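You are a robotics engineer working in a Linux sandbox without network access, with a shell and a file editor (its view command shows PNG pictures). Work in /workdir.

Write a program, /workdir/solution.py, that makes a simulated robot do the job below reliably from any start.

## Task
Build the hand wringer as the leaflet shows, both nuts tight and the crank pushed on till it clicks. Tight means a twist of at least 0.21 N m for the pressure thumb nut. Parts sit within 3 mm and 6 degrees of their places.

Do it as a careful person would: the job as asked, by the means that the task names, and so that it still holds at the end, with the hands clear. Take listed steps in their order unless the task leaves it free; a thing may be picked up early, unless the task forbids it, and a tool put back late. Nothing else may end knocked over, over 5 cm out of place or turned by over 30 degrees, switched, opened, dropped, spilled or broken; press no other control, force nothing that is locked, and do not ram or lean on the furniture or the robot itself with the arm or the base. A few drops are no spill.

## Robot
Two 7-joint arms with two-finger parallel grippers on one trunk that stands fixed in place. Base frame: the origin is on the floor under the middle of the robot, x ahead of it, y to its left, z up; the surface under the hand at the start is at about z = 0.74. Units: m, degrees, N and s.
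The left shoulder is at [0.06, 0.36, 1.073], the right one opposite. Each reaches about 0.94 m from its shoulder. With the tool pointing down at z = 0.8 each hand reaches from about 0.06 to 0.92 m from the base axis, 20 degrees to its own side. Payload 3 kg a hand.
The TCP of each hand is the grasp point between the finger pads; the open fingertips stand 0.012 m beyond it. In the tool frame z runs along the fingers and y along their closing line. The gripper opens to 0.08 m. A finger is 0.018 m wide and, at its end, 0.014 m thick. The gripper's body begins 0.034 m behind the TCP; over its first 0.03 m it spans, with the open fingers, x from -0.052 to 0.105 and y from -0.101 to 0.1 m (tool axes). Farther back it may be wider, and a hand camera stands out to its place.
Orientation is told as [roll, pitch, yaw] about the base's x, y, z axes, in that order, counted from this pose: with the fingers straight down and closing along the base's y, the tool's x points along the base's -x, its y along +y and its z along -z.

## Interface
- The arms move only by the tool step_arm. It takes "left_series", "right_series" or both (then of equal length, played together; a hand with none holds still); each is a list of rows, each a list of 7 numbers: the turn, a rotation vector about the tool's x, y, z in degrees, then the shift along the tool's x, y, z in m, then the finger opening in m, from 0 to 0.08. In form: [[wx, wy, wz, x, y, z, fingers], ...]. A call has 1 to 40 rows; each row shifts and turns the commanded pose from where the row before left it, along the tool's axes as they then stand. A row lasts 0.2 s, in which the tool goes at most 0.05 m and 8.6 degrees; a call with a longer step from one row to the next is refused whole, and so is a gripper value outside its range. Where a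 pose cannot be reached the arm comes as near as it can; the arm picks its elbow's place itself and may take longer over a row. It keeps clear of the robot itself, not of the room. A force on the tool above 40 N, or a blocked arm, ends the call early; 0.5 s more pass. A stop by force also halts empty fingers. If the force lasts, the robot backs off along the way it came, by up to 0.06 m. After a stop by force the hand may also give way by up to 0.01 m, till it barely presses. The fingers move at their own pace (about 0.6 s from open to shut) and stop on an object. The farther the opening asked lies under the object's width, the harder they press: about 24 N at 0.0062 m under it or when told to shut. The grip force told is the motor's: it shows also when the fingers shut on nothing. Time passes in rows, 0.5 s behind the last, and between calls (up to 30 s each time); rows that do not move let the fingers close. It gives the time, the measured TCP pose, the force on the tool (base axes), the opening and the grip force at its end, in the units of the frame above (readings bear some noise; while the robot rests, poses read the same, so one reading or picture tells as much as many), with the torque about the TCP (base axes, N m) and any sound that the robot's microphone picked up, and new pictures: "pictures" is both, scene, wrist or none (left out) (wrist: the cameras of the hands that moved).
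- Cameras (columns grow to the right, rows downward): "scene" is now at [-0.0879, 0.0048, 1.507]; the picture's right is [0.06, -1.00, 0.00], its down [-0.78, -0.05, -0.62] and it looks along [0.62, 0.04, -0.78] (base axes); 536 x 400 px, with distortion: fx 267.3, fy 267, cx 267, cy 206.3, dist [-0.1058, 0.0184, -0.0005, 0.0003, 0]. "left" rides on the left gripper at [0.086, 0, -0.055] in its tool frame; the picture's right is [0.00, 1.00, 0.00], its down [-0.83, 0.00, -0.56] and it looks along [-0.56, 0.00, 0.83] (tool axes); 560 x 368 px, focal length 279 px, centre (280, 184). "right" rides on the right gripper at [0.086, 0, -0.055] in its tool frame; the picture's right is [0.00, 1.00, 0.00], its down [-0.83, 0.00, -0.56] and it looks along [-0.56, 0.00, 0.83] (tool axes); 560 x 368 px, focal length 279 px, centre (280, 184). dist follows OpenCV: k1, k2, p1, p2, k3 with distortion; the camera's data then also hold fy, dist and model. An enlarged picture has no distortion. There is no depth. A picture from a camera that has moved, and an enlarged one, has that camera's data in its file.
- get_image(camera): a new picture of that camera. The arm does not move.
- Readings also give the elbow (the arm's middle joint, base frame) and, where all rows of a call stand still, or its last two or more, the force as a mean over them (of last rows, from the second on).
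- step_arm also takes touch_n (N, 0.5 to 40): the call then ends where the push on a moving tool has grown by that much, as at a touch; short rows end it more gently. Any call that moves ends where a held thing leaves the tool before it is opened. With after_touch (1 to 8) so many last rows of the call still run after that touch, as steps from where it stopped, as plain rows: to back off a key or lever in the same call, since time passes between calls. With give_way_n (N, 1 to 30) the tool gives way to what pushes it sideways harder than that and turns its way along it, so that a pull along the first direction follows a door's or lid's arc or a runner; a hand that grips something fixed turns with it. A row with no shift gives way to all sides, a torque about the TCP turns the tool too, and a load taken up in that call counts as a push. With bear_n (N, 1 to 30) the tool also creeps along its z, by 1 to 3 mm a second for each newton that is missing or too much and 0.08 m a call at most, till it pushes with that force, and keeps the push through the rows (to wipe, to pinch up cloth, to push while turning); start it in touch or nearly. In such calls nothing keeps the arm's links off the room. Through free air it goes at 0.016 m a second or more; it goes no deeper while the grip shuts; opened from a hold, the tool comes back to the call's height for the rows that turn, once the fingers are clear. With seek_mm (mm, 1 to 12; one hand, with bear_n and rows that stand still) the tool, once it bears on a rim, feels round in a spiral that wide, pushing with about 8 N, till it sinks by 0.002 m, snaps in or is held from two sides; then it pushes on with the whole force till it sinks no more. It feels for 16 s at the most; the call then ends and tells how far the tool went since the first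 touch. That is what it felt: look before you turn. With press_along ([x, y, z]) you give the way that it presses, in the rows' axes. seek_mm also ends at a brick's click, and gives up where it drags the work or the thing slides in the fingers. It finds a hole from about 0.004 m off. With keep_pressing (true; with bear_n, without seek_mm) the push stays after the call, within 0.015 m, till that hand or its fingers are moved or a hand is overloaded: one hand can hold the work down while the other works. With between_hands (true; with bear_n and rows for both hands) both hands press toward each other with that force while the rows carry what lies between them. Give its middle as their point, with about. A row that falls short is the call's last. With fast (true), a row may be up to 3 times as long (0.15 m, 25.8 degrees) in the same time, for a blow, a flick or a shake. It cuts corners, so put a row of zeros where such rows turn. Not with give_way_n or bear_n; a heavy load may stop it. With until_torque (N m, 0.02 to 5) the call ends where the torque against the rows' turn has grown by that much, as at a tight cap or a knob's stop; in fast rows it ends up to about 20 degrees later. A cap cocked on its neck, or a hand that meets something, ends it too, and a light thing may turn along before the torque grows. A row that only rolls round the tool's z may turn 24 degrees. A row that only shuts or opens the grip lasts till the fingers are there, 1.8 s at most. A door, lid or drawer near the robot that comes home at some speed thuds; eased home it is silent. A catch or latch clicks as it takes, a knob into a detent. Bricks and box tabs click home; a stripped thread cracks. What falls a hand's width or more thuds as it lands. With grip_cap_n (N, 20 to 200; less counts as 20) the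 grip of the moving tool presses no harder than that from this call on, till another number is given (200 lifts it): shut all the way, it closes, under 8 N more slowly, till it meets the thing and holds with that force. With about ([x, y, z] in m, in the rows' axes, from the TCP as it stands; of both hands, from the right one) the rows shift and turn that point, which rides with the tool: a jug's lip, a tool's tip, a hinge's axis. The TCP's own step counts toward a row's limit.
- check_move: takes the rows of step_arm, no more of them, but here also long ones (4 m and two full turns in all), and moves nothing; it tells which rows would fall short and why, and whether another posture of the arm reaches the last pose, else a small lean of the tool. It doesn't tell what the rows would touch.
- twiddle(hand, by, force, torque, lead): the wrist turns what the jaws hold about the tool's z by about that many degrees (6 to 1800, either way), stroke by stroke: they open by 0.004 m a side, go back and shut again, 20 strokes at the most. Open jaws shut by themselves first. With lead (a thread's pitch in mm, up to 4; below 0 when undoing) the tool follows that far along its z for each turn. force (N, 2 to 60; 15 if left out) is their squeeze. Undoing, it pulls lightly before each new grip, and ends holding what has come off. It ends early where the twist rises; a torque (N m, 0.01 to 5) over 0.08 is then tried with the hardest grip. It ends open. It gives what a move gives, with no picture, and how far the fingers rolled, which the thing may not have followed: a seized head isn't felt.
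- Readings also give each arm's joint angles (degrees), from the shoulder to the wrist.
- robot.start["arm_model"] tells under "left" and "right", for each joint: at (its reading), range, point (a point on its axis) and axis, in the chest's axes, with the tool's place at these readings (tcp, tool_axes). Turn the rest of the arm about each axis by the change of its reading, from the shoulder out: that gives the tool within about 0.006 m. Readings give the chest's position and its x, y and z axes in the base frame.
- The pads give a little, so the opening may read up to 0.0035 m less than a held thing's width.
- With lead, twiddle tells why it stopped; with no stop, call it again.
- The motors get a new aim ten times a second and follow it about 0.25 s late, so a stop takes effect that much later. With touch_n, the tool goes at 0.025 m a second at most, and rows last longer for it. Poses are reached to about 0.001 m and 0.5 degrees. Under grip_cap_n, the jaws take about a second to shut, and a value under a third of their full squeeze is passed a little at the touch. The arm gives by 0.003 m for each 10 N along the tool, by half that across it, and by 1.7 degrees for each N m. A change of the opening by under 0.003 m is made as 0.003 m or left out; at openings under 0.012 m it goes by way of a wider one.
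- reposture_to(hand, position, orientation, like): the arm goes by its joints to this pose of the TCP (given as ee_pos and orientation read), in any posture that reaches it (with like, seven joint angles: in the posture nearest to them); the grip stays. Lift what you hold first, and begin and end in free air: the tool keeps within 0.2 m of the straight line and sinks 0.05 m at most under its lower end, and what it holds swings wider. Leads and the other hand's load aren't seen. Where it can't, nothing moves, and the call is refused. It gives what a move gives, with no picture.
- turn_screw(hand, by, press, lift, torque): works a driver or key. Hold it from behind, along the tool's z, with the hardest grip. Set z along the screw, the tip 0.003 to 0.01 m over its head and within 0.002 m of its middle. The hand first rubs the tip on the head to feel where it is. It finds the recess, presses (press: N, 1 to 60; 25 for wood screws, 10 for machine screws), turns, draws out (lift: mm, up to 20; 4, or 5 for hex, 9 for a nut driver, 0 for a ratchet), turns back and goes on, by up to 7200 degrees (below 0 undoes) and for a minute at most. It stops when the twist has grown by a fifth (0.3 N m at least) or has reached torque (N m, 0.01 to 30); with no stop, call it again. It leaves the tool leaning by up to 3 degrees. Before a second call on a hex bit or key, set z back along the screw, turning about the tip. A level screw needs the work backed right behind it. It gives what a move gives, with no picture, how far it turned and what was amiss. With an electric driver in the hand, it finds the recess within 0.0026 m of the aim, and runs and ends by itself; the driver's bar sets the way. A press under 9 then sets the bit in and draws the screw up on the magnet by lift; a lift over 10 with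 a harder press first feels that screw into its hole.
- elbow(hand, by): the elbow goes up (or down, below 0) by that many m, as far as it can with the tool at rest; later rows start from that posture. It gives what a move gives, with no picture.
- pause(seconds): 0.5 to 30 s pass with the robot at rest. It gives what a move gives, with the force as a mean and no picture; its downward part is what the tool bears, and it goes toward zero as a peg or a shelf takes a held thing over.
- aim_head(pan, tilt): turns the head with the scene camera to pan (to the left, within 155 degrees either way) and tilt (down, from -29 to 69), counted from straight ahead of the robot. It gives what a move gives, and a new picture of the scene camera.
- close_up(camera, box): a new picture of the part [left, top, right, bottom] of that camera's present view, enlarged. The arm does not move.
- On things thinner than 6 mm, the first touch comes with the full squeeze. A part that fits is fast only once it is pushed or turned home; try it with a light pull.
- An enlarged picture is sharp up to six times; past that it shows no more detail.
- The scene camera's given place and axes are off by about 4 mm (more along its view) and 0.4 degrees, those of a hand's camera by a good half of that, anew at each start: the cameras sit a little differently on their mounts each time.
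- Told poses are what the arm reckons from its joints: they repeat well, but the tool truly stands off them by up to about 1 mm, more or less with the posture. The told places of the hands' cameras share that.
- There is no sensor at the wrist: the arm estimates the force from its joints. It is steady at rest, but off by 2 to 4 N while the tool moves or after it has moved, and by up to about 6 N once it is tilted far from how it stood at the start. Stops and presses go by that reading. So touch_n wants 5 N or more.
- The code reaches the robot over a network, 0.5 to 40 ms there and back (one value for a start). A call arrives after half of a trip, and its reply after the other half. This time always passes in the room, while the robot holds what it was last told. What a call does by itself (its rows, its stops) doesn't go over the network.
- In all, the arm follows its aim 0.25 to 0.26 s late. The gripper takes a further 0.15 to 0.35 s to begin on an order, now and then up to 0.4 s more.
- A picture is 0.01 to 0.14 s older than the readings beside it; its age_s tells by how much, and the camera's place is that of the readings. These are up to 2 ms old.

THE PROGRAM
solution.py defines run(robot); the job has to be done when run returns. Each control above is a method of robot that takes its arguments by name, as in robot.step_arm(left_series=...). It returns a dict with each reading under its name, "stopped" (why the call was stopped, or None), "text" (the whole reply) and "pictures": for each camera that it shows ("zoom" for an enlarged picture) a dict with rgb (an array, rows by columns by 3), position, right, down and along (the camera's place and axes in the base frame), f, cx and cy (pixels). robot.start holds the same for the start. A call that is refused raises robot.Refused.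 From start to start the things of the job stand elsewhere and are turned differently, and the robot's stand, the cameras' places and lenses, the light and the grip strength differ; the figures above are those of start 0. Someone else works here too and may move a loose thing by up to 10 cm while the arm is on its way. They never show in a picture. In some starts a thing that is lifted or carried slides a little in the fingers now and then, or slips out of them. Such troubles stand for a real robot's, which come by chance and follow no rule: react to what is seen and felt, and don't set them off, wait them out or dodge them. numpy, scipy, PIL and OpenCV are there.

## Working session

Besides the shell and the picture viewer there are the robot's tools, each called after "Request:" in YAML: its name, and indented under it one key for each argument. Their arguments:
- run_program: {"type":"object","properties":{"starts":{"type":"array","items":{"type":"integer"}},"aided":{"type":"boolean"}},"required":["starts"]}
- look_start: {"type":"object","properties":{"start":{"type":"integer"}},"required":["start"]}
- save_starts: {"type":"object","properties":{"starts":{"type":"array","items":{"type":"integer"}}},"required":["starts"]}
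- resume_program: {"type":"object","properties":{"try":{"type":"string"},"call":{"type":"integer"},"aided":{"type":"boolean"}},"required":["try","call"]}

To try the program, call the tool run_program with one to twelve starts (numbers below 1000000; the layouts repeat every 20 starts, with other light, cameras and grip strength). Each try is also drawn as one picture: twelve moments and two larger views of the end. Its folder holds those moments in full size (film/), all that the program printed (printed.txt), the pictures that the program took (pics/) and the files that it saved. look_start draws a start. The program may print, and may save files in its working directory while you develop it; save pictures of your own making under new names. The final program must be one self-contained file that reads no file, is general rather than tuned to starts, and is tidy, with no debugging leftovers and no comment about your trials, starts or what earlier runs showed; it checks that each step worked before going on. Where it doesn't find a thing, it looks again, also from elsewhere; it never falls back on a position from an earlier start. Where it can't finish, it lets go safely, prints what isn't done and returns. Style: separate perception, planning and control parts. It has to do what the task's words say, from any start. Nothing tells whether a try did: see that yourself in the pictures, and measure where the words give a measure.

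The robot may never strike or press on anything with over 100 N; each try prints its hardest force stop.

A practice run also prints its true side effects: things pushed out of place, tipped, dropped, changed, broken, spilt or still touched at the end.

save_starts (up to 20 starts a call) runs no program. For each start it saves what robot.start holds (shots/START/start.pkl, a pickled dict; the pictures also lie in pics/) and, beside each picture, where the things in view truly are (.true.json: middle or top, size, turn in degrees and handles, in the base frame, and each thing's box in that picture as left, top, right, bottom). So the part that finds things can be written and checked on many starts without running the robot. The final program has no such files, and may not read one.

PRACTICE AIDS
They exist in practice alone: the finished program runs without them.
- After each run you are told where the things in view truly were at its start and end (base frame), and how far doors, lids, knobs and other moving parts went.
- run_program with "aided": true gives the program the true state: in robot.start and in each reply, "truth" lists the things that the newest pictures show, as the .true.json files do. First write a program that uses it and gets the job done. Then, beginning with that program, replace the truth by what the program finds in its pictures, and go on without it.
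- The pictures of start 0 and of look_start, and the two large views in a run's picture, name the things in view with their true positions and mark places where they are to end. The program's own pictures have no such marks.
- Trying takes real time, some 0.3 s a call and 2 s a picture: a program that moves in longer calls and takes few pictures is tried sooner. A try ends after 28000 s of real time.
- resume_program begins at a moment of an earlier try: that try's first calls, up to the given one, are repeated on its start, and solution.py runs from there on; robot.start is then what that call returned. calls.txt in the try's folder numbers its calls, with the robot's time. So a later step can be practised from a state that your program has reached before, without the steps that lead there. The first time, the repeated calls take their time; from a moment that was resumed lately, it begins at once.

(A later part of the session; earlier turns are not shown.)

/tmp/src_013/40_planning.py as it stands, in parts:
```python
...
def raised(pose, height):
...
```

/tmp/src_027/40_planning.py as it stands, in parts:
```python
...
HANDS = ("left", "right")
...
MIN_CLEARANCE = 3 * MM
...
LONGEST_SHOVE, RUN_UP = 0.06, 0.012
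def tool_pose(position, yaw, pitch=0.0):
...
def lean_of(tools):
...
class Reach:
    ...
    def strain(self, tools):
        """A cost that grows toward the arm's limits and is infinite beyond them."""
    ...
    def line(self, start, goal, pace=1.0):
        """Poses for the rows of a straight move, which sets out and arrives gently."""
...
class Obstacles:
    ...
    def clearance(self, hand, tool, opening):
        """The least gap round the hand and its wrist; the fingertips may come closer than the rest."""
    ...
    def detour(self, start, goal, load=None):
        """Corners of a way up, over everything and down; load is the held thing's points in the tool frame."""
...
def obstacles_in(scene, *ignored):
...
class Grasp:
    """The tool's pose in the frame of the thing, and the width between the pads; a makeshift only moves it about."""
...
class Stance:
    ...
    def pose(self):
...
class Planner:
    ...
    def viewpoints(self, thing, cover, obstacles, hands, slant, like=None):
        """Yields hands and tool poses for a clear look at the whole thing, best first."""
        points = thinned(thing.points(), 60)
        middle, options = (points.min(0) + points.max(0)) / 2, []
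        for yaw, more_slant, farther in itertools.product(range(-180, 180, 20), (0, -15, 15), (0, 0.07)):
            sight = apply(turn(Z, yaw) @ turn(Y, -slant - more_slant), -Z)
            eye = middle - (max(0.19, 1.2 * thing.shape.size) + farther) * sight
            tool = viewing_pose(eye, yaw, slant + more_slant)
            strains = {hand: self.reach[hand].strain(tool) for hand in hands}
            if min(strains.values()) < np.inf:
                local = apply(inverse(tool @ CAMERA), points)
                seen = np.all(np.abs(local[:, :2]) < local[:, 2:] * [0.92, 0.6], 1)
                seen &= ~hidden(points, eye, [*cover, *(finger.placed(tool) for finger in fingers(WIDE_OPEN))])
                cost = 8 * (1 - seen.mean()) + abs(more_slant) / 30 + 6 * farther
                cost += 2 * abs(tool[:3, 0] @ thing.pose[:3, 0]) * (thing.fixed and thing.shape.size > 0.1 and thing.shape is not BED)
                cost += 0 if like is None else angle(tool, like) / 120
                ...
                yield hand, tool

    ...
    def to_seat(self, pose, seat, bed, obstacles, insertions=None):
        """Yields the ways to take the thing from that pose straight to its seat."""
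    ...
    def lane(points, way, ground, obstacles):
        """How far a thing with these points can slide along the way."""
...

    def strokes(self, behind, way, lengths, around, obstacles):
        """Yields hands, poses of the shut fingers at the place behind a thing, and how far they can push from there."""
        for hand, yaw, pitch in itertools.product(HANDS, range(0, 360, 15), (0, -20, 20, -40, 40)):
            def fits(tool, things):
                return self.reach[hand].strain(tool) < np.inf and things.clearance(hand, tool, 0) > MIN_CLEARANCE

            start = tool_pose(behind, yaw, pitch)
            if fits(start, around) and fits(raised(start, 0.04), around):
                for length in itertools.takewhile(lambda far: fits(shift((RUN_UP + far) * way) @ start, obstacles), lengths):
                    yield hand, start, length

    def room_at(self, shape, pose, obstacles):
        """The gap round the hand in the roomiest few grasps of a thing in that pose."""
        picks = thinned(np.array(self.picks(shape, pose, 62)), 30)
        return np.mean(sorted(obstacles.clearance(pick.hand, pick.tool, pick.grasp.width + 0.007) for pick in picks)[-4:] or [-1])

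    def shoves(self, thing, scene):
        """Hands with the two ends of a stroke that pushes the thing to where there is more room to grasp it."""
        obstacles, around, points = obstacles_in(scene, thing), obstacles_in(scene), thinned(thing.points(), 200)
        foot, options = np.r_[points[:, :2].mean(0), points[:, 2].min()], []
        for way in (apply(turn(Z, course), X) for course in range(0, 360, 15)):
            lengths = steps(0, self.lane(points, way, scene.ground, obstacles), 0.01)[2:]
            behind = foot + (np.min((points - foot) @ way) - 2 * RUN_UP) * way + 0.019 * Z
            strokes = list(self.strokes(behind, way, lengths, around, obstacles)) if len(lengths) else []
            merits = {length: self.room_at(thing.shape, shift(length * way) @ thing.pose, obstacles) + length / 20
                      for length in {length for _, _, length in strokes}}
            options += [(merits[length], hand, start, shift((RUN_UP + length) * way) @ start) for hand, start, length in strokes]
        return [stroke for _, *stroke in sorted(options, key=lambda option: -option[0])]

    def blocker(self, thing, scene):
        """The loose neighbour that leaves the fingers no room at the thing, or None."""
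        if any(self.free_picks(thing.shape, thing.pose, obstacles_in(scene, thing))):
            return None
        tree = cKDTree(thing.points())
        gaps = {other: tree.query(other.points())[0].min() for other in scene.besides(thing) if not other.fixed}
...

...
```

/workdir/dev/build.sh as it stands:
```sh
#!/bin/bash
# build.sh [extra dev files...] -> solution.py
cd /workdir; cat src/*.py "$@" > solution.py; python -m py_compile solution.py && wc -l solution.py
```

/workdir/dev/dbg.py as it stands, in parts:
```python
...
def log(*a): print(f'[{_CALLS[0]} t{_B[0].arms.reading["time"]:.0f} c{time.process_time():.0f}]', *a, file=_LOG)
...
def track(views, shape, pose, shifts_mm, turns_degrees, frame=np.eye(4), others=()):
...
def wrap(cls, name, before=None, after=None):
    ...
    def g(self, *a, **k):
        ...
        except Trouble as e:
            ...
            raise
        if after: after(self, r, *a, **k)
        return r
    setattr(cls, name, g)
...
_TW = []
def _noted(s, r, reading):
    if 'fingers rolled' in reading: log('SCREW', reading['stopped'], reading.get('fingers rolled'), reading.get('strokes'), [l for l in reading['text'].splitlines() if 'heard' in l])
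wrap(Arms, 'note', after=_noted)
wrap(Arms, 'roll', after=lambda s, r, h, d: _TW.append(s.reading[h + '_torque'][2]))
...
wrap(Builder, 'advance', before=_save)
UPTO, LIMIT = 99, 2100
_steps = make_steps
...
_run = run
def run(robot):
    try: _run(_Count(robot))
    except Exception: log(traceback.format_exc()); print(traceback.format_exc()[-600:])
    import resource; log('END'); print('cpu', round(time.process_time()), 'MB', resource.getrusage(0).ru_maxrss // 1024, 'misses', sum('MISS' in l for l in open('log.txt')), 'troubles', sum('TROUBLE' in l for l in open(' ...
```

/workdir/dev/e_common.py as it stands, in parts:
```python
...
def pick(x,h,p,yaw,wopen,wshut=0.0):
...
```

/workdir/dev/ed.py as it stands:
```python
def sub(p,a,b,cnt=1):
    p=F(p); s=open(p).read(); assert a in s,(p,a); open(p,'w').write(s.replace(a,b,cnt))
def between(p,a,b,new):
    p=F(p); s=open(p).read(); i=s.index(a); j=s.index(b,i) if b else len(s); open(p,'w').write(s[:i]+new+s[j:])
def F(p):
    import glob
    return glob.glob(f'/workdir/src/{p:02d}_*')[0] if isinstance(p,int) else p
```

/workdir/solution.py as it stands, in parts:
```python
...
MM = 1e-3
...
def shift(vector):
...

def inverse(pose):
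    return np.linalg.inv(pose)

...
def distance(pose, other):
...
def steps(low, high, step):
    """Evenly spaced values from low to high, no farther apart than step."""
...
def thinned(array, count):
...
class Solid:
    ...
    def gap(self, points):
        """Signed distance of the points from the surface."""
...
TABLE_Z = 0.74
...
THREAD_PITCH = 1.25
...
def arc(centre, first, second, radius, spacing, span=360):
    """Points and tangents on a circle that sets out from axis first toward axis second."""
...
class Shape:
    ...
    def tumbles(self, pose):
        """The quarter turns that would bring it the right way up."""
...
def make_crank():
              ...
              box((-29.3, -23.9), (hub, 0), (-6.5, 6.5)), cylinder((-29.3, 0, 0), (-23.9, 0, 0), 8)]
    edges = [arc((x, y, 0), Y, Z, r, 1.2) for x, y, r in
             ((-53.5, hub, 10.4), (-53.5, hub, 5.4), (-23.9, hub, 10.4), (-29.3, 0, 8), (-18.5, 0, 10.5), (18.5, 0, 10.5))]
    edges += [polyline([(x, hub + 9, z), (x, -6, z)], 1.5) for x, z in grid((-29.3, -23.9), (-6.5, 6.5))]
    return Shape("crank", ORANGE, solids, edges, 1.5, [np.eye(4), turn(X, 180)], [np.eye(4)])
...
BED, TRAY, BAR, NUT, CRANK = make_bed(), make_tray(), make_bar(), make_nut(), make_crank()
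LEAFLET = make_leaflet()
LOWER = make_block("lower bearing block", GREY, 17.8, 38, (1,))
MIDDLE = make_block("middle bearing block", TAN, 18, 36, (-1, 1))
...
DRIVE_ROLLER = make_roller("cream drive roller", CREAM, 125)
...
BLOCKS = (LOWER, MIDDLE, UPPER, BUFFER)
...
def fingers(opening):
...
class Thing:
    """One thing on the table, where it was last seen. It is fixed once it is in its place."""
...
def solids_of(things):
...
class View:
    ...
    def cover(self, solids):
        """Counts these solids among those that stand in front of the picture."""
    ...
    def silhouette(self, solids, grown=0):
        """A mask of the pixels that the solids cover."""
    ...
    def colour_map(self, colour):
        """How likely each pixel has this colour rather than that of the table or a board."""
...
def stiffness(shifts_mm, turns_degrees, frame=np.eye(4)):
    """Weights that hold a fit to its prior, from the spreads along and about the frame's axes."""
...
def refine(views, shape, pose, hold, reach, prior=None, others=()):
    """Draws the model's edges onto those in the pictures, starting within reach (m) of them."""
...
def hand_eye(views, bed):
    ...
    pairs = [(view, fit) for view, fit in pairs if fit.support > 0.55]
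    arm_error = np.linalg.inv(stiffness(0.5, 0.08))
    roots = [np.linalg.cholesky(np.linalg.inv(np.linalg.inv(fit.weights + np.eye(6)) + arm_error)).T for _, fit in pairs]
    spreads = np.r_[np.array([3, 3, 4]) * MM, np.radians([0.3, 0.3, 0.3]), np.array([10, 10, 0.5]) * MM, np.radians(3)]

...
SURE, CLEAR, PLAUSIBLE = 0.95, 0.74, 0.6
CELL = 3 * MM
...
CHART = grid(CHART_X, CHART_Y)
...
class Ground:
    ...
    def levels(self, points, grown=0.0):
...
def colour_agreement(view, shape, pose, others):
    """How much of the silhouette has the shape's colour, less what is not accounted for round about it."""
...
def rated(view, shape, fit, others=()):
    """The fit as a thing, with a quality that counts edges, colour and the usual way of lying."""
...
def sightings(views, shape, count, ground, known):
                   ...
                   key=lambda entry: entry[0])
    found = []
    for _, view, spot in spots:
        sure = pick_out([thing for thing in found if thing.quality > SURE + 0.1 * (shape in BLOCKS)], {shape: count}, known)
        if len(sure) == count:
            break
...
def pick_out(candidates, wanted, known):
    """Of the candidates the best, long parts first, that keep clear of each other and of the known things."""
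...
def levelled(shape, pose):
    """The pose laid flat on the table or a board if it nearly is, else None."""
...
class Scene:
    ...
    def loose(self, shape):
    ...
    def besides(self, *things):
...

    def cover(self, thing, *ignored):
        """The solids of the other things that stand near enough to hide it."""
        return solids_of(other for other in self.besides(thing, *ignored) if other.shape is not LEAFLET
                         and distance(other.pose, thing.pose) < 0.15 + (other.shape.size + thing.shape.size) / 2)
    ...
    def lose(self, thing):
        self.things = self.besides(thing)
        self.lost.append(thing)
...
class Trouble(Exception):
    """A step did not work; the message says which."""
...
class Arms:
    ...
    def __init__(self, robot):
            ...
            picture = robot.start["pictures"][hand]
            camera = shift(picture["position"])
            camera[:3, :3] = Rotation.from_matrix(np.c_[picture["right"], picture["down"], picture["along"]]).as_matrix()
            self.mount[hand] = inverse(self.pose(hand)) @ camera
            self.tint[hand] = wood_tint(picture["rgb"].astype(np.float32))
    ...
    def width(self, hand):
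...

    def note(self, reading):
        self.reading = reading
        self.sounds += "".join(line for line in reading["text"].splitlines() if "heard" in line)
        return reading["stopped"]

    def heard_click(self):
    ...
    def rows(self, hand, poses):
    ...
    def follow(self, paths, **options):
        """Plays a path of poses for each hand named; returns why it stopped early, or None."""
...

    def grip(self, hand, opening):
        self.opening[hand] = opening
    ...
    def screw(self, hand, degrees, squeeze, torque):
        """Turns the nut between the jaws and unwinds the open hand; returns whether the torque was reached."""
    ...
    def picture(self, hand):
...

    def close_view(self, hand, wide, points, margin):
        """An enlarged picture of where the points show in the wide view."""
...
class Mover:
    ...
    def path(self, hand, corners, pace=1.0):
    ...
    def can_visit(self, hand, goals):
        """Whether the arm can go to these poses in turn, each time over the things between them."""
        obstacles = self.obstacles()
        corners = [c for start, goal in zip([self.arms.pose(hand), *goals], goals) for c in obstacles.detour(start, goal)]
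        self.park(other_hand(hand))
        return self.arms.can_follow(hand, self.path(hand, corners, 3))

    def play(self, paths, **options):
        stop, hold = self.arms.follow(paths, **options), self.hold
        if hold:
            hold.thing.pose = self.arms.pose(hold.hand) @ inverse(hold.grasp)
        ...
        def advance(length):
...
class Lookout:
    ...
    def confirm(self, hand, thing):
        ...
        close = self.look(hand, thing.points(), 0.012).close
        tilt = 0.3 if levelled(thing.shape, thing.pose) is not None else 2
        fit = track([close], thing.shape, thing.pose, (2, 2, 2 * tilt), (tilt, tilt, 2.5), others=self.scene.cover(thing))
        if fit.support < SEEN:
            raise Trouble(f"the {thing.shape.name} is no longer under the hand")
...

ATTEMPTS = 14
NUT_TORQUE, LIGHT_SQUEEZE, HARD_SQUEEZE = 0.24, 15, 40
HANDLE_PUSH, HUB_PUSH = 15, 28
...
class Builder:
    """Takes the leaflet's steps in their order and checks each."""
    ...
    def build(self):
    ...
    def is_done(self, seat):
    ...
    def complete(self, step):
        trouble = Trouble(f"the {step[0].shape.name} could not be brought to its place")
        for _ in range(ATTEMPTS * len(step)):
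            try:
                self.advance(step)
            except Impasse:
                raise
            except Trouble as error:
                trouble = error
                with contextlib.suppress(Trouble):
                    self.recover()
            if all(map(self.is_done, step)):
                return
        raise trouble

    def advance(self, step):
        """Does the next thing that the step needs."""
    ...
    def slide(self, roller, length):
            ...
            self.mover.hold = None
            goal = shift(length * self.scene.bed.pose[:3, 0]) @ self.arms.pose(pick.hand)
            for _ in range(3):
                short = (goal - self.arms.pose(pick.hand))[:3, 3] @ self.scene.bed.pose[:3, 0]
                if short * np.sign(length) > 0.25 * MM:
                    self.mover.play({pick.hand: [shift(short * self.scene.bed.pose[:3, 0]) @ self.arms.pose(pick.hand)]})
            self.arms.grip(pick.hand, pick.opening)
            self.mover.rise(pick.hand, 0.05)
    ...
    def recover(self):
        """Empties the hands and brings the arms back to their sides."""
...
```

```bash
cd /workdir; awk 'length>120{print FILENAME":"FNR": "$0}' src/*.py; dev/build.sh; python - <<'EOF'
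import ast,re,collections
s=open('/workdir/solution.py').read(); t=ast.parse(s)
words=collections.Counter(re.findall(r'[A-Za-z_]\w*',re.sub(r'""".*?"""','',s,flags=re.S)))
names=set()
for n in ast.walk(t):
    if isinstance(n,(ast.FunctionDef,ast.ClassDef)): names.add(n.name)
    if isinstance(n,ast.Name) and isinstance(n.ctx,ast.Store): names.add(n.id)
    if isinstance(n,ast.Attribute) and isinstance(n.ctx,ast.Store): names.add(n.attr)
    if isinstance(n,ast.alias): names.add((n.asname or n.name))
print('once',[n for n in names if words[n]<2])
for f in ast.walk(t):
    if isinstance(f,ast.FunctionDef):
        loads={n.id for n in ast.walk(f) if isinstance(n,ast.Name) and isinstance(n.ctx,ast.Load)}
        st={n.id for n in ast.walk(f) if isinstance(n,ast.Name) and isinstance(n.ctx,ast.Store)}|{a.arg for a in f.args.args}
        u=st-loads-{'_','self'}
        if u: print(f.name,u)
EOF
grep -n "\.cover(" solution.py | cut -c1-150; grep -n "self.robot\.\|robot.Refused" solution.py | cut -c1-170
```

```text
src/10_models.py:200:              ((-53.5, hub, 10.4), (-53.5, hub, 5.4), (-23.9, hub, 10.4), (-29.3, 0, 8), (-18.5, 0, 10.5), (18.5, 0, 10.5))]
src/10_models.py:224: KIT = {BED: 1, BAR: 1, TOP_ROLLER: 1, NUT: 2, CRANK: 1, UPPER: 2, BUFFER: 2, TRAY: 1, DRIVE_ROLLER: 1, MIDDLE: 2, LOWER: 2}
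src/20_vision.py:123:             layer = cv2.dilate(layer, np.ones((pooling | 1,) * 2, np.uint8))[pooling // 2::pooling, pooling // 2::pooling]
src/20_vision.py:294:     roots = [np.linalg.cholesky(np.linalg.inv(np.linalg.inv(fit.weights + np.eye(6)) + arm_error)).T for _, fit in pairs]
src/30_finding.py:59:         return tuple(np.clip(np.round((points[:, :2] - CHART[0]) / CELL), 0, np.array(self.bare.shape) - 1).astype(int).T)
src/30_finding.py:75:     """Where the middle of a small thing would be that shows toward the aim, lying on the first of the solids in line."""
src/30_finding.py:77:     gaps = np.min([line[:, 2] - ground.levels(line)] + [solid.gap(line) for solid in solids if solid.half[0] > 5 * MM], 0)
src/30_finding.py:84:     layer = view.colour_map(shape.colour) * np.where(view.silhouette(solids_of(known), 1), overlay, 1).astype(np.float32)
src/30_finding.py:117:     quality = fit.support + 0.3 * colour_agreement(view, shape, fit.pose, others) + 0.03 * (shape.tumbles(fit.pose) == 0)
src/30_finding.py:163:         sure = pick_out([thing for thing in found if thing.quality > SURE + 0.1 * (shape in BLOCKS)], {shape: count}, known)
src/30_finding.py:209:             found.append(rated(view, LEAFLET, refine(views, LEAFLET, pose, stiffness((20, 20, 1), (0.5, 0.5, 5)), 0.015)))
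src/30_finding.py:317:         return 0.2 * sum(other.shape is thing.shape and distance(other.pose, thing.pose) < 0.02 for other in self.mistakes)
src/30_finding.py:325:         found += [replace(thing, quality=0.88 * thing.quality) for thing in self.besides(*known) if thing.shape in wanted]
src/40_planning.py:166:             result.append(Grasp(pose @ shift(-Z * (rim + back * MM)), 2 * abs(closing @ half), cost + 0.025 * back ** 2))
src/40_planning.py:242:                 cost += 2 * abs(tool[:3, 0] @ thing.pose[:3, 0]) * (thing.fixed and thing.shape.size > 0.1 and thing.shape is not BED)
src/40_planning.py:254:         handy = (lean_of(tools) < max_lean + 0.1) & (np.abs(tools[..., 2, 1]) < 0.5) & (lowest > TABLE_Z + MIN_CLEARANCE)
src/40_planning.py:255:         options = [(grasps[index], tool, 8 * tool[2, 1] ** 2) for index, tool in zip(np.nonzero(handy)[1], tools[handy])]
src/40_planning.py:327:         low, tall = (cKDTree(obstacles.points[obstacles.points[:, 2] > TABLE_Z + height, :2]) for height in (0.01, 0.06))
src/40_planning.py:413:                 for length in itertools.takewhile(lambda far: fits(shift((RUN_UP + far) * way) @ start, obstacles), lengths):
src/40_planning.py:419:         return np.mean(sorted(obstacles.clearance(pick.hand, pick.tool, pick.grasp.width + 0.007) for pick in picks)[-4:] or [-1])
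src/40_planning.py:431:             options += [(merits[length], hand, start, shift((RUN_UP + length) * way) @ start) for hand, start, length in strokes]
src/40_planning.py:474:                     ways = [next(self.to_seat(thing.pose, seat, bed, obstacles), None) for thing in scene.loose(seat.shape)]
src/50_control.py:21:             camera[:3, :3] = Rotation.from_matrix(np.c_[picture["right"], picture["down"], picture["along"]]).as_matrix()
src/50_control.py:73:             self.note(self.robot.reposture_to(hand=hand, position=tool[:3, 3].tolist(), orientation=orientation.tolist(),
src/50_control.py:84:         self.follow({hand: [self.pose(hand) @ turn(Z, degrees * share) for share in steps(0, 1, 20 / (abs(degrees) + 1))[1:]]})
src/50_control.py:135:             rgb = self.robot.close_up(camera=hand, box=[left, top, left + width, top + height])["pictures"]["zoom"]["rgb"]
src/50_control.py:180:         corners = [c for start, goal in zip([self.arms.pose(hand), *goals], goals) for c in obstacles.detour(start, goal)]
src/50_control.py:188:             if self.arms.width(hold.hand) < max(hold.width - 5 * MM, 0.4 * hold.width) or "left the tool" in (stop or ""):
src/50_control.py:235:         stop = self.play({hand: self.path(hand, obstacles.detour(self.arms.pose(hand), goal)) for hand, goal in goals.items()})
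src/60_looking.py:167:         fit = track([close], thing.shape, thing.pose, (2, 2, 2 * tilt), (tilt, tilt, 2.5), others=self.scene.cover(thing))
src/70_job.py:36:         entry = apply(self.scene.bed.pose @ shift(self.seat.lead * self.seat.way_out) @ self.goal, self.seat.shape.points)
src/70_job.py:273:                     self.mover.play({pick.hand: [shift(short * self.scene.bed.pose[:3, 0]) @ self.arms.pose(pick.hand)]})
src/70_job.py:310:             felt = self.arms.screw(hand, 360 * min(5, max(0.0, height) / MM / THREAD_PITCH + 1), HARD_SQUEEZE, NUT_TORQUE)
2531 solution.py
once ['run', '__post_init__']
1993:        options = self.planner.viewpoints(thing, self.scene.cover(thing), self.mover.obstacles(), hands, slant, like)
2070:                                  self.scene.ground, self.scene.cover(thing))
2109:        fit = track([close], thing.shape, thing.pose, (2, 2, 2 * tilt), (tilt, tilt, 2.5), others=self.scene.cover(thing))
2132:        bed, cover = self.scene.bed.pose, self.scene.cover(thing)
2205:            view.cover(self.hold.thing.solids())
1691:                if self.note(self.robot.step_arm(**batch, **options)):
1693:            except self.robot.Refused as refusal:
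1699:            reply = self.robot.check_move(**{hand + "_series": self.rows(hand, thinned(np.array(poses), 40))})
1700:        except self.robot.Refused:
1708:            self.note(self.robot.reposture_to(hand=hand, position=tool[:3, 3].tolist(), orientation=orientation.tolist(),
1709:                                              like=list(self.robot.start[hand + "_joint angles"])))
1710:        except self.robot.Refused as refusal:
1723:        model, before = self.robot.start["arm_model"][hand], self.reading[hand + "_joint angles"][-1]
1725:        stop = self.note(self.robot.twiddle(hand=hand, by=degrees, force=squeeze, torque=torque, lead=lead))
1762:        return self.as_view(hand, self.robot.close_up(camera=hand, box=window)["pictures"]["zoom"])
1770:            rgb = self.robot.close_up(camera=hand, box=[left, top, left + width, top + height])["pictures"]["zoom"]["rgb"]
2525:    except (Trouble, robot.Refused) as trouble:
2530:    except (Trouble, robot.Refused) as trouble:
```

```bash
cd /workdir; cat > /tmp/e.py <<'EOF'
exec(open('/workdir/dev/ed.py').read())
sub(10,'''    edges = [arc((x, y, 0), Y, Z, r, 1.2) for x, y, r in
             ((-53.5, hub, 10.4), (-53.5, hub, 5.4), (-23.9, hub, 10.4), (-29.3, 0, 8), (-18.5, 0, 10.5), (18.5, 0, 10.5))]
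''','''    rims = (-53.5, hub, 10.4), (-53.5, hub, 5.4), (-23.9, hub, 10.4), (-29.3, 0, 8), (-18.5, 0, 10.5), (18.5, 0, 10.5)
    edges = [arc((x, y, 0), Y, Z, radius, 1.2) for x, y, radius in rims]
''')
sub(10,'''BUFFER: 2, TRAY: 1, DRIVE_ROLLER: 1, MIDDLE: 2, LOWER: 2}''','''BUFFER: 2, TRAY: 1, DRIVE_ROLLER: 1,
       MIDDLE: 2, LOWER: 2}''')
sub(20,'''            layer = cv2.dilate(layer, np.ones((pooling | 1,) * 2, np.uint8))[pooling // 2::pooling, pooling // 2::pooling]
            maps.append(cv2.GaussianBlur(layer, (0, 0), 0.7))
''','''            layer = cv2.dilate(layer, np.ones((pooling | 1,) * 2, np.uint8))
            maps.append(cv2.GaussianBlur(layer[pooling // 2::pooling, pooling // 2::pooling], (0, 0), 0.7))
''')
sub(20,'''    arm_error = np.linalg.inv(stiffness(0.5, 0.08))
    roots = [np.linalg.cholesky(np.linalg.inv(np.linalg.inv(fit.weights + np.eye(6)) + arm_error)).T for _, fit in pairs]
''','''    arm_error = inverse(stiffness(0.5, 0.08))
    roots = [np.linalg.cholesky(inverse(inverse(fit.weights + np.eye(6)) + arm_error)).T for _, fit in pairs]
''')
sub(0,'''def inverse(pose):
    return np.linalg.inv(pose)''','''def inverse(matrix):
    return np.linalg.inv(matrix)''')
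sub(30,'''        return tuple(np.clip(np.round((points[:, :2] - CHART[0]) / CELL), 0, np.array(self.bare.shape) - 1).astype(int).T)
''','''        indices = np.round((points[:, :2] - CHART[0]) / CELL).astype(int)
        return tuple(np.clip(indices, 0, np.array(self.bare.shape) - 1).T)
''')
sub(30,'"""Where the middle of a small thing would be that shows toward the aim, lying on the first of the solids in line."""','"""Where a small thing that shows toward the aim would be, lying on the first of the solids in line."""')
sub(30,'''    gaps = np.min([line[:, 2] - ground.levels(line)] + [solid.gap(line) for solid in solids if solid.half[0] > 5 * MM], 0)
    return line[np.argmax(gaps < 0.013)]''','''    gaps = [line[:, 2] - ground.levels(line)] + [solid.gap(line) for solid in solids if solid.half[0] > 5 * MM]
    return line[np.argmax(np.min(gaps, 0) < 0.013)]''')
sub(30,'''    layer = view.colour_map(shape.colour) * np.where(view.silhouette(solids_of(known), 1), overlay, 1).astype(np.float32)
''','''    layer = view.colour_map(shape.colour) * np.float32(np.where(view.silhouette(solids_of(known), 1), overlay, 1))
''')
sub(30,'''    quality = fit.support + 0.3 * colour_agreement(view, shape, fit.pose, others) + 0.03 * (shape.tumbles(fit.pose) == 0)
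    return Thing(shape, fit.pose, quality)''','''    colour, upright = colour_agreement(view, shape, fit.pose, others), shape.tumbles(fit.pose) == 0
    return Thing(shape, fit.pose, fit.support + 0.3 * colour + 0.03 * upright)''')
sub(30,'''    found = []
    for _, view, spot in spots:
        sure = pick_out([thing for thing in found if thing.quality > SURE + 0.1 * (shape in BLOCKS)], {shape: count}, known)
''','''    found, certain = [], SURE + 0.1 * (shape in BLOCKS)
    for _, view, spot in spots:
        sure = pick_out([thing for thing in found if thing.quality > certain], {shape: count}, known)
''')
sub(30,'''            found.append(rated(view, LEAFLET, refine(views, LEAFLET, pose, stiffness((20, 20, 1), (0.5, 0.5, 5)), 0.015)))
''','''            fit = refine(views, LEAFLET, pose, stiffness((20, 20, 1), (0.5, 0.5, 5)), 0.015)
            found.append(rated(view, LEAFLET, fit))
''')
sub(30,'''        return 0.2 * sum(other.shape is thing.shape and distance(other.pose, thing.pose) < 0.02 for other in self.mistakes)
''','''        """How much less a sighting counts for the mistakes that were made at its place."""
        return 0.2 * sum(distance(m.pose, thing.pose) < 0.02 for m in self.mistakes if m.shape is thing.shape)
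''')
sub(30,'''        found += [replace(thing, quality=0.88 * thing.quality) for thing in self.besides(*known) if thing.shape in wanted]
''','''        found += [replace(old, quality=0.88 * old.quality) for old in self.besides(*known) if old.shape in wanted]
''')
sub(30,'def cover(self, thing, *ignored):','def cover(self, thing):')
sub(30,'self.besides(thing, *ignored)','self.besides(thing)')
sub(40,'''            result.append(Grasp(pose @ shift(-Z * (rim + back * MM)), 2 * abs(closing @ half), cost + 0.025 * back ** 2))
''','''            pose = pose @ shift(-Z * (rim + back * MM))
            result.append(Grasp(pose, 2 * abs(closing @ half), cost + 0.025 * back ** 2))
''')
sub(40,'''        middle, options = (points.min(0) + points.max(0)) / 2, []
''','''        middle, options = (points.min(0) + points.max(0)) / 2, []
        from_the_side = thing.fixed and thing.shape.size > 0.1 and thing.shape is not BED
''')
sub(40,'''* (thing.fixed and thing.shape.size > 0.1 and thing.shape is not BED)''','* from_the_side')
sub(40,'''        handy = (lean_of(tools) < max_lean + 0.1) & (np.abs(tools[..., 2, 1]) < 0.5) & (lowest > TABLE_Z + MIN_CLEARANCE)
        options = [(grasps[index], tool, 8 * tool[2, 1] ** 2) for index, tool in zip(np.nonzero(handy)[1], tools[handy])]
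''','''        level = np.abs(tools[..., 2, 1]) < 0.5
        handy = level & (lean_of(tools) < max_lean + 0.1) & (lowest > TABLE_Z + MIN_CLEARANCE)
        options = [(grasps[k], tool, 8 * tool[2, 1] ** 2) for k, tool in zip(np.nonzero(handy)[1], tools[handy])]
''')
sub(40,'''        low, tall = (cKDTree(obstacles.points[obstacles.points[:, 2] > TABLE_Z + height, :2]) for height in (0.01, 0.06))
''','''        low, tall = (cKDTree(obstacles.points[obstacles.points[:, 2] > TABLE_Z + top, :2]) for top in (0.01, 0.06))
''')
between(40,'    def strokes(self','    def blocker(self','''    def strokes(self, behind, way, lengths, around, obstacles):
        """Yields hands, poses of the shut fingers at the place behind a thing, and lengths that they can push."""
        def fits(hand, tool, things):
            return self.reach[hand].strain(tool) < np.inf and things.clearance(hand, tool, 0) > MIN_CLEARANCE

        for hand, yaw, pitch in itertools.product(HANDS, range(0, 360, 15), (0, -20, 20, -40, 40)):
            start = tool_pose(behind, yaw, pitch)
            if fits(hand, start, around) and fits(hand, raised(start, 0.04), around):
                for length in lengths:
                    if not fits(hand, shift((RUN_UP + length) * way) @ start, obstacles):
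                        break
                    yield hand, start, length

    def room_at(self, shape, pose, obstacles):
        """The gap round the hand in the roomiest few grasps of a thing in that pose."""
        picks = thinned(np.array(self.picks(shape, pose, 62)), 30)
        gaps = [obstacles.clearance(pick.hand, pick.tool, pick.grasp.width + 0.007) for pick in picks]
        return np.mean(sorted(gaps)[-4:] or [-1])

    def shoves(self, thing, scene):
        """Hands with the two ends of a stroke that pushes the thing to where there is more room to grasp it."""
        obstacles, around, points = obstacles_in(scene, thing), obstacles_in(scene), thinned(thing.points(), 200)
        foot, options = np.r_[points[:, :2].mean(0), points[:, 2].min()], []
        for way in (apply(turn(Z, course), X) for course in range(0, 360, 15)):
            lengths = steps(0, self.lane(points, way, scene.ground, obstacles), 0.01)[2:]
            behind = foot + (np.min((points - foot) @ way) - 2 * RUN_UP) * way + 0.019 * Z
            strokes = list(self.strokes(behind, way, lengths, around, obstacles)) if len(lengths) else []
            merits = {length: self.room_at(thing.shape, shift(length * way) @ thing.pose, obstacles) + length / 20
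                      for length in {length for _, _, length in strokes}}
            options += [(merits[length], hand, start, shift((RUN_UP + length) * way) @ start)
                        for hand, start, length in strokes]
        return [stroke for _, *stroke in sorted(options, key=lambda option: -option[0])]

''')
sub(40,'''                    ways = [next(self.to_seat(thing.pose, seat, bed, obstacles), None) for thing in scene.loose(seat.shape)]
''','''                    ways = [next(self.to_seat(t.pose, seat, bed, obstacles), None) for t in scene.loose(seat.shape)]
''')
# control
sub(50,'''            camera = shift(picture["position"])
            camera[:3, :3] = Rotation.from_matrix(np.c_[picture["right"], picture["down"], picture["along"]]).as_matrix()
''','''            camera, axes = shift(picture["position"]), np.c_[picture["right"], picture["down"], picture["along"]]
            camera[:3, :3] = Rotation.from_matrix(axes).as_matrix()
''')
sub(50,'''    def note(self, reading):
        self.reading = reading
        self.sounds += "".join(line for line in reading["text"].splitlines() if "heard" in line)
        return reading["stopped"]
''','''    def ask(self, control, **arguments):
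        try:
            return getattr(self.robot, control)(**arguments)
        except self.robot.Refused as refusal:
            raise Trouble(f"{control} was refused: {refusal}") from None

    def move(self, control, **arguments):
        """Calls a control that moves and keeps its readings; returns why it stopped early, or None."""
        self.reading = self.ask(control, **arguments)
        self.sounds += "".join(line for line in self.reading["text"].splitlines() if "heard" in line)
        return self.reading["stopped"]
''')
sub(50,'''            try:
                if self.note(self.robot.step_arm(**batch, **options)):
                    return self.reading["stopped"]
            except self.robot.Refused as refusal:
                raise Trouble(f"a move was refused: {refusal}") from None
''','''            if self.move("step_arm", **batch, **options):
                return self.reading["stopped"]
''')
sub(50,'''            reply = self.robot.check_move(**{hand + "_series": self.rows(hand, thinned(np.array(poses), 40))})
        except self.robot.Refused:
''','''            reply = self.ask("check_move", **{hand + "_series": self.rows(hand, thinned(np.array(poses), 40))})
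        except Trouble:
''')
between(50,'''        try:
            self.note(self.robot.reposture_to''','    def grip(self','''        self.move("reposture_to", hand=hand, position=tool[:3, 3].tolist(), orientation=orientation.tolist(),
                  like=list(self.robot.start[hand + "_joint angles"]))

''')
sub(50,'''        self.follow({hand: [self.pose(hand) @ turn(Z, degrees * share) for share in steps(0, 1, 20 / (abs(degrees) + 1))[1:]]})
''','''        shares = steps(0, 1, 20 / (abs(degrees) + 1))[1:]
        self.follow({hand: [self.pose(hand) @ turn(Z, degrees * share) for share in shares]})
''')
sub(50,'self.note(self.robot.twiddle(hand=hand, by=degrees, force=squeeze, torque=torque, lead=lead))','self.move("twiddle", hand=hand, by=degrees, force=squeeze, torque=torque, lead=lead)')
sub(50,'''    def close_view(self''','''    def enlarged(self, hand, window):
        return self.ask("close_up", camera=hand, box=window)["pictures"]["zoom"]

    def close_view(self''')
sub(50,'self.robot.close_up(camera=hand, box=window)["pictures"]["zoom"])','self.enlarged(hand, window))')
sub(50,'self.robot.close_up(camera=hand, box=[left, top, left + width, top + height])["pictures"]["zoom"]["rgb"]','self.enlarged(hand, [left, top, left + width, top + height])["rgb"]')
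sub(50,'''        obstacles = self.obstacles()
        corners = [c for start, goal in zip([self.arms.pose(hand), *goals], goals) for c in obstacles.detour(start, goal)]
''','''        obstacles, legs = self.obstacles(), zip([self.arms.pose(hand), *goals], goals)
        corners = [corner for start, goal in legs for corner in obstacles.detour(start, goal)]
''')
sub(50,'''    def play(self, paths, **options):
''','''    def play(self, paths, **options):
        """Follows the paths and watches that the held thing stays in the fingers."""
''')
sub(50,'''            if self.arms.width(hold.hand) < max(hold.width - 5 * MM, 0.4 * hold.width) or "left the tool" in (stop or ""):
''','''            shut = self.arms.width(hold.hand) < max(hold.width - 5 * MM, 0.4 * hold.width)
            if shut or "left the tool" in (stop or ""):
''')
sub(50,'''        stop = self.play({hand: self.path(hand, obstacles.detour(self.arms.pose(hand), goal)) for hand, goal in goals.items()})
''','''        stop = self.play({hand: self.path(hand, obstacles.detour(self.arms.pose(hand), goal))
                          for hand, goal in goals.items()})
''')
sub(60,'''        tilt = 0.3 if levelled(thing.shape, thing.pose) is not None else 2
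        fit = track([close], thing.shape, thing.pose, (2, 2, 2 * tilt), (tilt, tilt, 2.5), others=self.scene.cover(thing))
''','''        tilt, cover = 0.3 if levelled(thing.shape, thing.pose) is not None else 2, self.scene.cover(thing)
        fit = track([close], thing.shape, thing.pose, (2, 2, 2 * tilt), (tilt, tilt, 2.5), others=cover)
''')
sub(70,'''        entry = apply(self.scene.bed.pose @ shift(self.seat.lead * self.seat.way_out) @ self.goal, self.seat.shape.points)
''','''        entry = apply(shift(self.seat.lead * self.way_out) @ self.scene.bed.pose @ self.goal, self.seat.shape.points)
''')
sub(70,'''            goal = shift(length * self.scene.bed.pose[:3, 0]) @ self.arms.pose(pick.hand)
            for _ in range(3):
                short = (goal - self.arms.pose(pick.hand))[:3, 3] @ self.scene.bed.pose[:3, 0]
                if short * np.sign(length) > 0.25 * MM:
                    self.mover.play({pick.hand: [shift(short * self.scene.bed.pose[:3, 0]) @ self.arms.pose(pick.hand)]})
''','''            along = self.scene.bed.pose[:3, 0]
            goal = shift(length * along) @ self.arms.pose(pick.hand)
            for _ in range(3):
                short = (goal - self.arms.pose(pick.hand))[:3, 3] @ along
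                if short * np.sign(length) > 0.25 * MM:
                    self.mover.play({pick.hand: [shift(short * along) @ self.arms.pose(pick.hand)]})
''')
sub(70,'''            felt = self.arms.screw(hand, 360 * min(5, max(0.0, height) / MM / THREAD_PITCH + 1), HARD_SQUEEZE, NUT_TORQUE)
''','''            turns = min(5, max(0.0, height) / MM / THREAD_PITCH + 1)
            felt = self.arms.screw(hand, 360 * turns, HARD_SQUEEZE, NUT_TORQUE)
''')
sub(70,'ATTEMPTS = 14\n','''ATTEMPTS, TIME_LIMIT = 14, 6000
FAILURES = Trouble, ValueError, IndexError, cv2.error  # the last three come from pictures with nothing to fit
''')
sub(70,'''        trouble = Trouble(f"the {step[0].shape.name} could not be brought to its place")
        for _ in range(ATTEMPTS * len(step)):
            try:
                self.advance(step)
            except Impasse:
                raise
            except Trouble as error:
                trouble = error
                with contextlib.suppress(Trouble):
                    self.recover()
            if all(map(self.is_done, step)):
                return
        raise trouble
''','''        """Works at the step until it is done, starting afresh after each failure."""
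        trouble = Trouble(f"the {step[0].shape.name} could not be brought to its place")
        for _ in range(ATTEMPTS * len(step)):
            try:
                self.advance(step)
            except Impasse:
                raise
            except FAILURES as error:
                trouble = error
                with contextlib.suppress(*FAILURES):
                    self.recover()
            if all(map(self.is_done, step)):
                return
            if self.arms.reading["time"] > TIME_LIMIT:
                break
        raise trouble
''')
between(70,'def run(robot):',None,'''def run(robot):
    builder = Builder(robot)
    try:
        builder.build()
        print("The wringer is built: both nuts are tight and the crank has clicked.")
    except FAILURES as trouble:
        undone = ", ".join(seat.shape.name for seat in builder.seats if not builder.is_done(seat))
        print(f"Stopped: {trouble}. Not done: {undone}.")
    try:
        builder.recover()
    except FAILURES as trouble:
        print(f"The hands could not be drawn clear: {trouble}.")
''')
# debug hooks
sub('/workdir/dev/dbg.py','''def _noted(s, r, reading):
''','''def _noted(s, r, *a, **k):
    reading = s.reading
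''')
sub('/workdir/dev/dbg.py',"wrap(Arms, 'note',","wrap(Arms, 'move',")
sub('/workdir/dev/dbg.py','''            raise
        if after''','''            raise
        except Exception as e:
            if not getattr(e, 'told', 0): e.told = 1; log('TROUBLE CRASH', traceback.format_exc())
            raise
        if after''')
sub('/workdir/dev/dbg.py','LIMIT = 99, 2100','LIMIT = 99, 2300')
EOF
python /tmp/e.py; dev/build.sh; awk 'length>120{print FILENAME":"FNR": "$0}' src/*.py; grep -n "note(" solution.py; tail -5 src/40_planning.py | cat -A | cut -c1-50; grep -n -B3 "^# ------" solution.py | cut -c1-100
```

```text
2557 solution.py
            return total$
$
        return min((scene.bed.pose @ twin for twin
$
$
17-
18-cv2.setNumThreads(1)
19-
20:# ---------------------------------------------------------------- geometry
--
179-    return Solid(pose, np.array([radius * MM, radius * MM, np.linalg.norm(end - start) / 2]), Tr
180-
181-
182:# ---------------------------------------------------------------- models (tables in mm)
--
495-            long_part(BAR, 130, TALL_ROD - 124, 5), nuts, crank]
496-
497-
498:# ---------------------------------------------------------------- perception: pictures and mode
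--
803-    return unpack(least_squares(misfit, np.zeros(10), loss="soft_l1", f_scale=2).x) if len(pairs
804-
805-
806:# ---------------------------------------------------------------- perception: finding things
--
1156-        self.things = self.besides(thing)
1157-        self.lost.append(thing)
1158-
1159:# ---------------------------------------------------------------- planning
--
1644-        return min((scene.bed.pose @ twin for twin in BED.twins), key=effort)
1645-
1646-
1647:# ---------------------------------------------------------------- control
--
1959-        self.rise(hand, 0.04)
1960-
1961-
1962:# ---------------------------------------------------------------- looking
--
2177-        return offset
2178-
2179-
2180:# ---------------------------------------------------------------- the job
```

```bash
cd /workdir; cat > /tmp/e.py <<'EOF'
exec(open('/workdir/dev/ed.py').read())
open(F(30),'a').write('\n')
sub(50,'---------------------------------------------------------------- control','---------------------------------------------------------------- control: arms and moves')
sub(60,'---------------------------------------------------------------- looking','---------------------------------------------------------------- control: taking the cameras about')
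EOF
python /tmp/e.py; timeout 200 python /tmp/t8.py 025_start73 134 l; timeout 250 python dev/ev_survey.py 2>&1 | tail -5; dev/build.sh dev/dbg.py; rm -rf /tmp/src_028; cp -r src /tmp/src_028
```

```text
112 6.241137504577637
left [-26.   -45.03   0.  ] [ 0.62 -0.16  0.75] free 41 1.2399611473083496 way True
2673 solution.py
```

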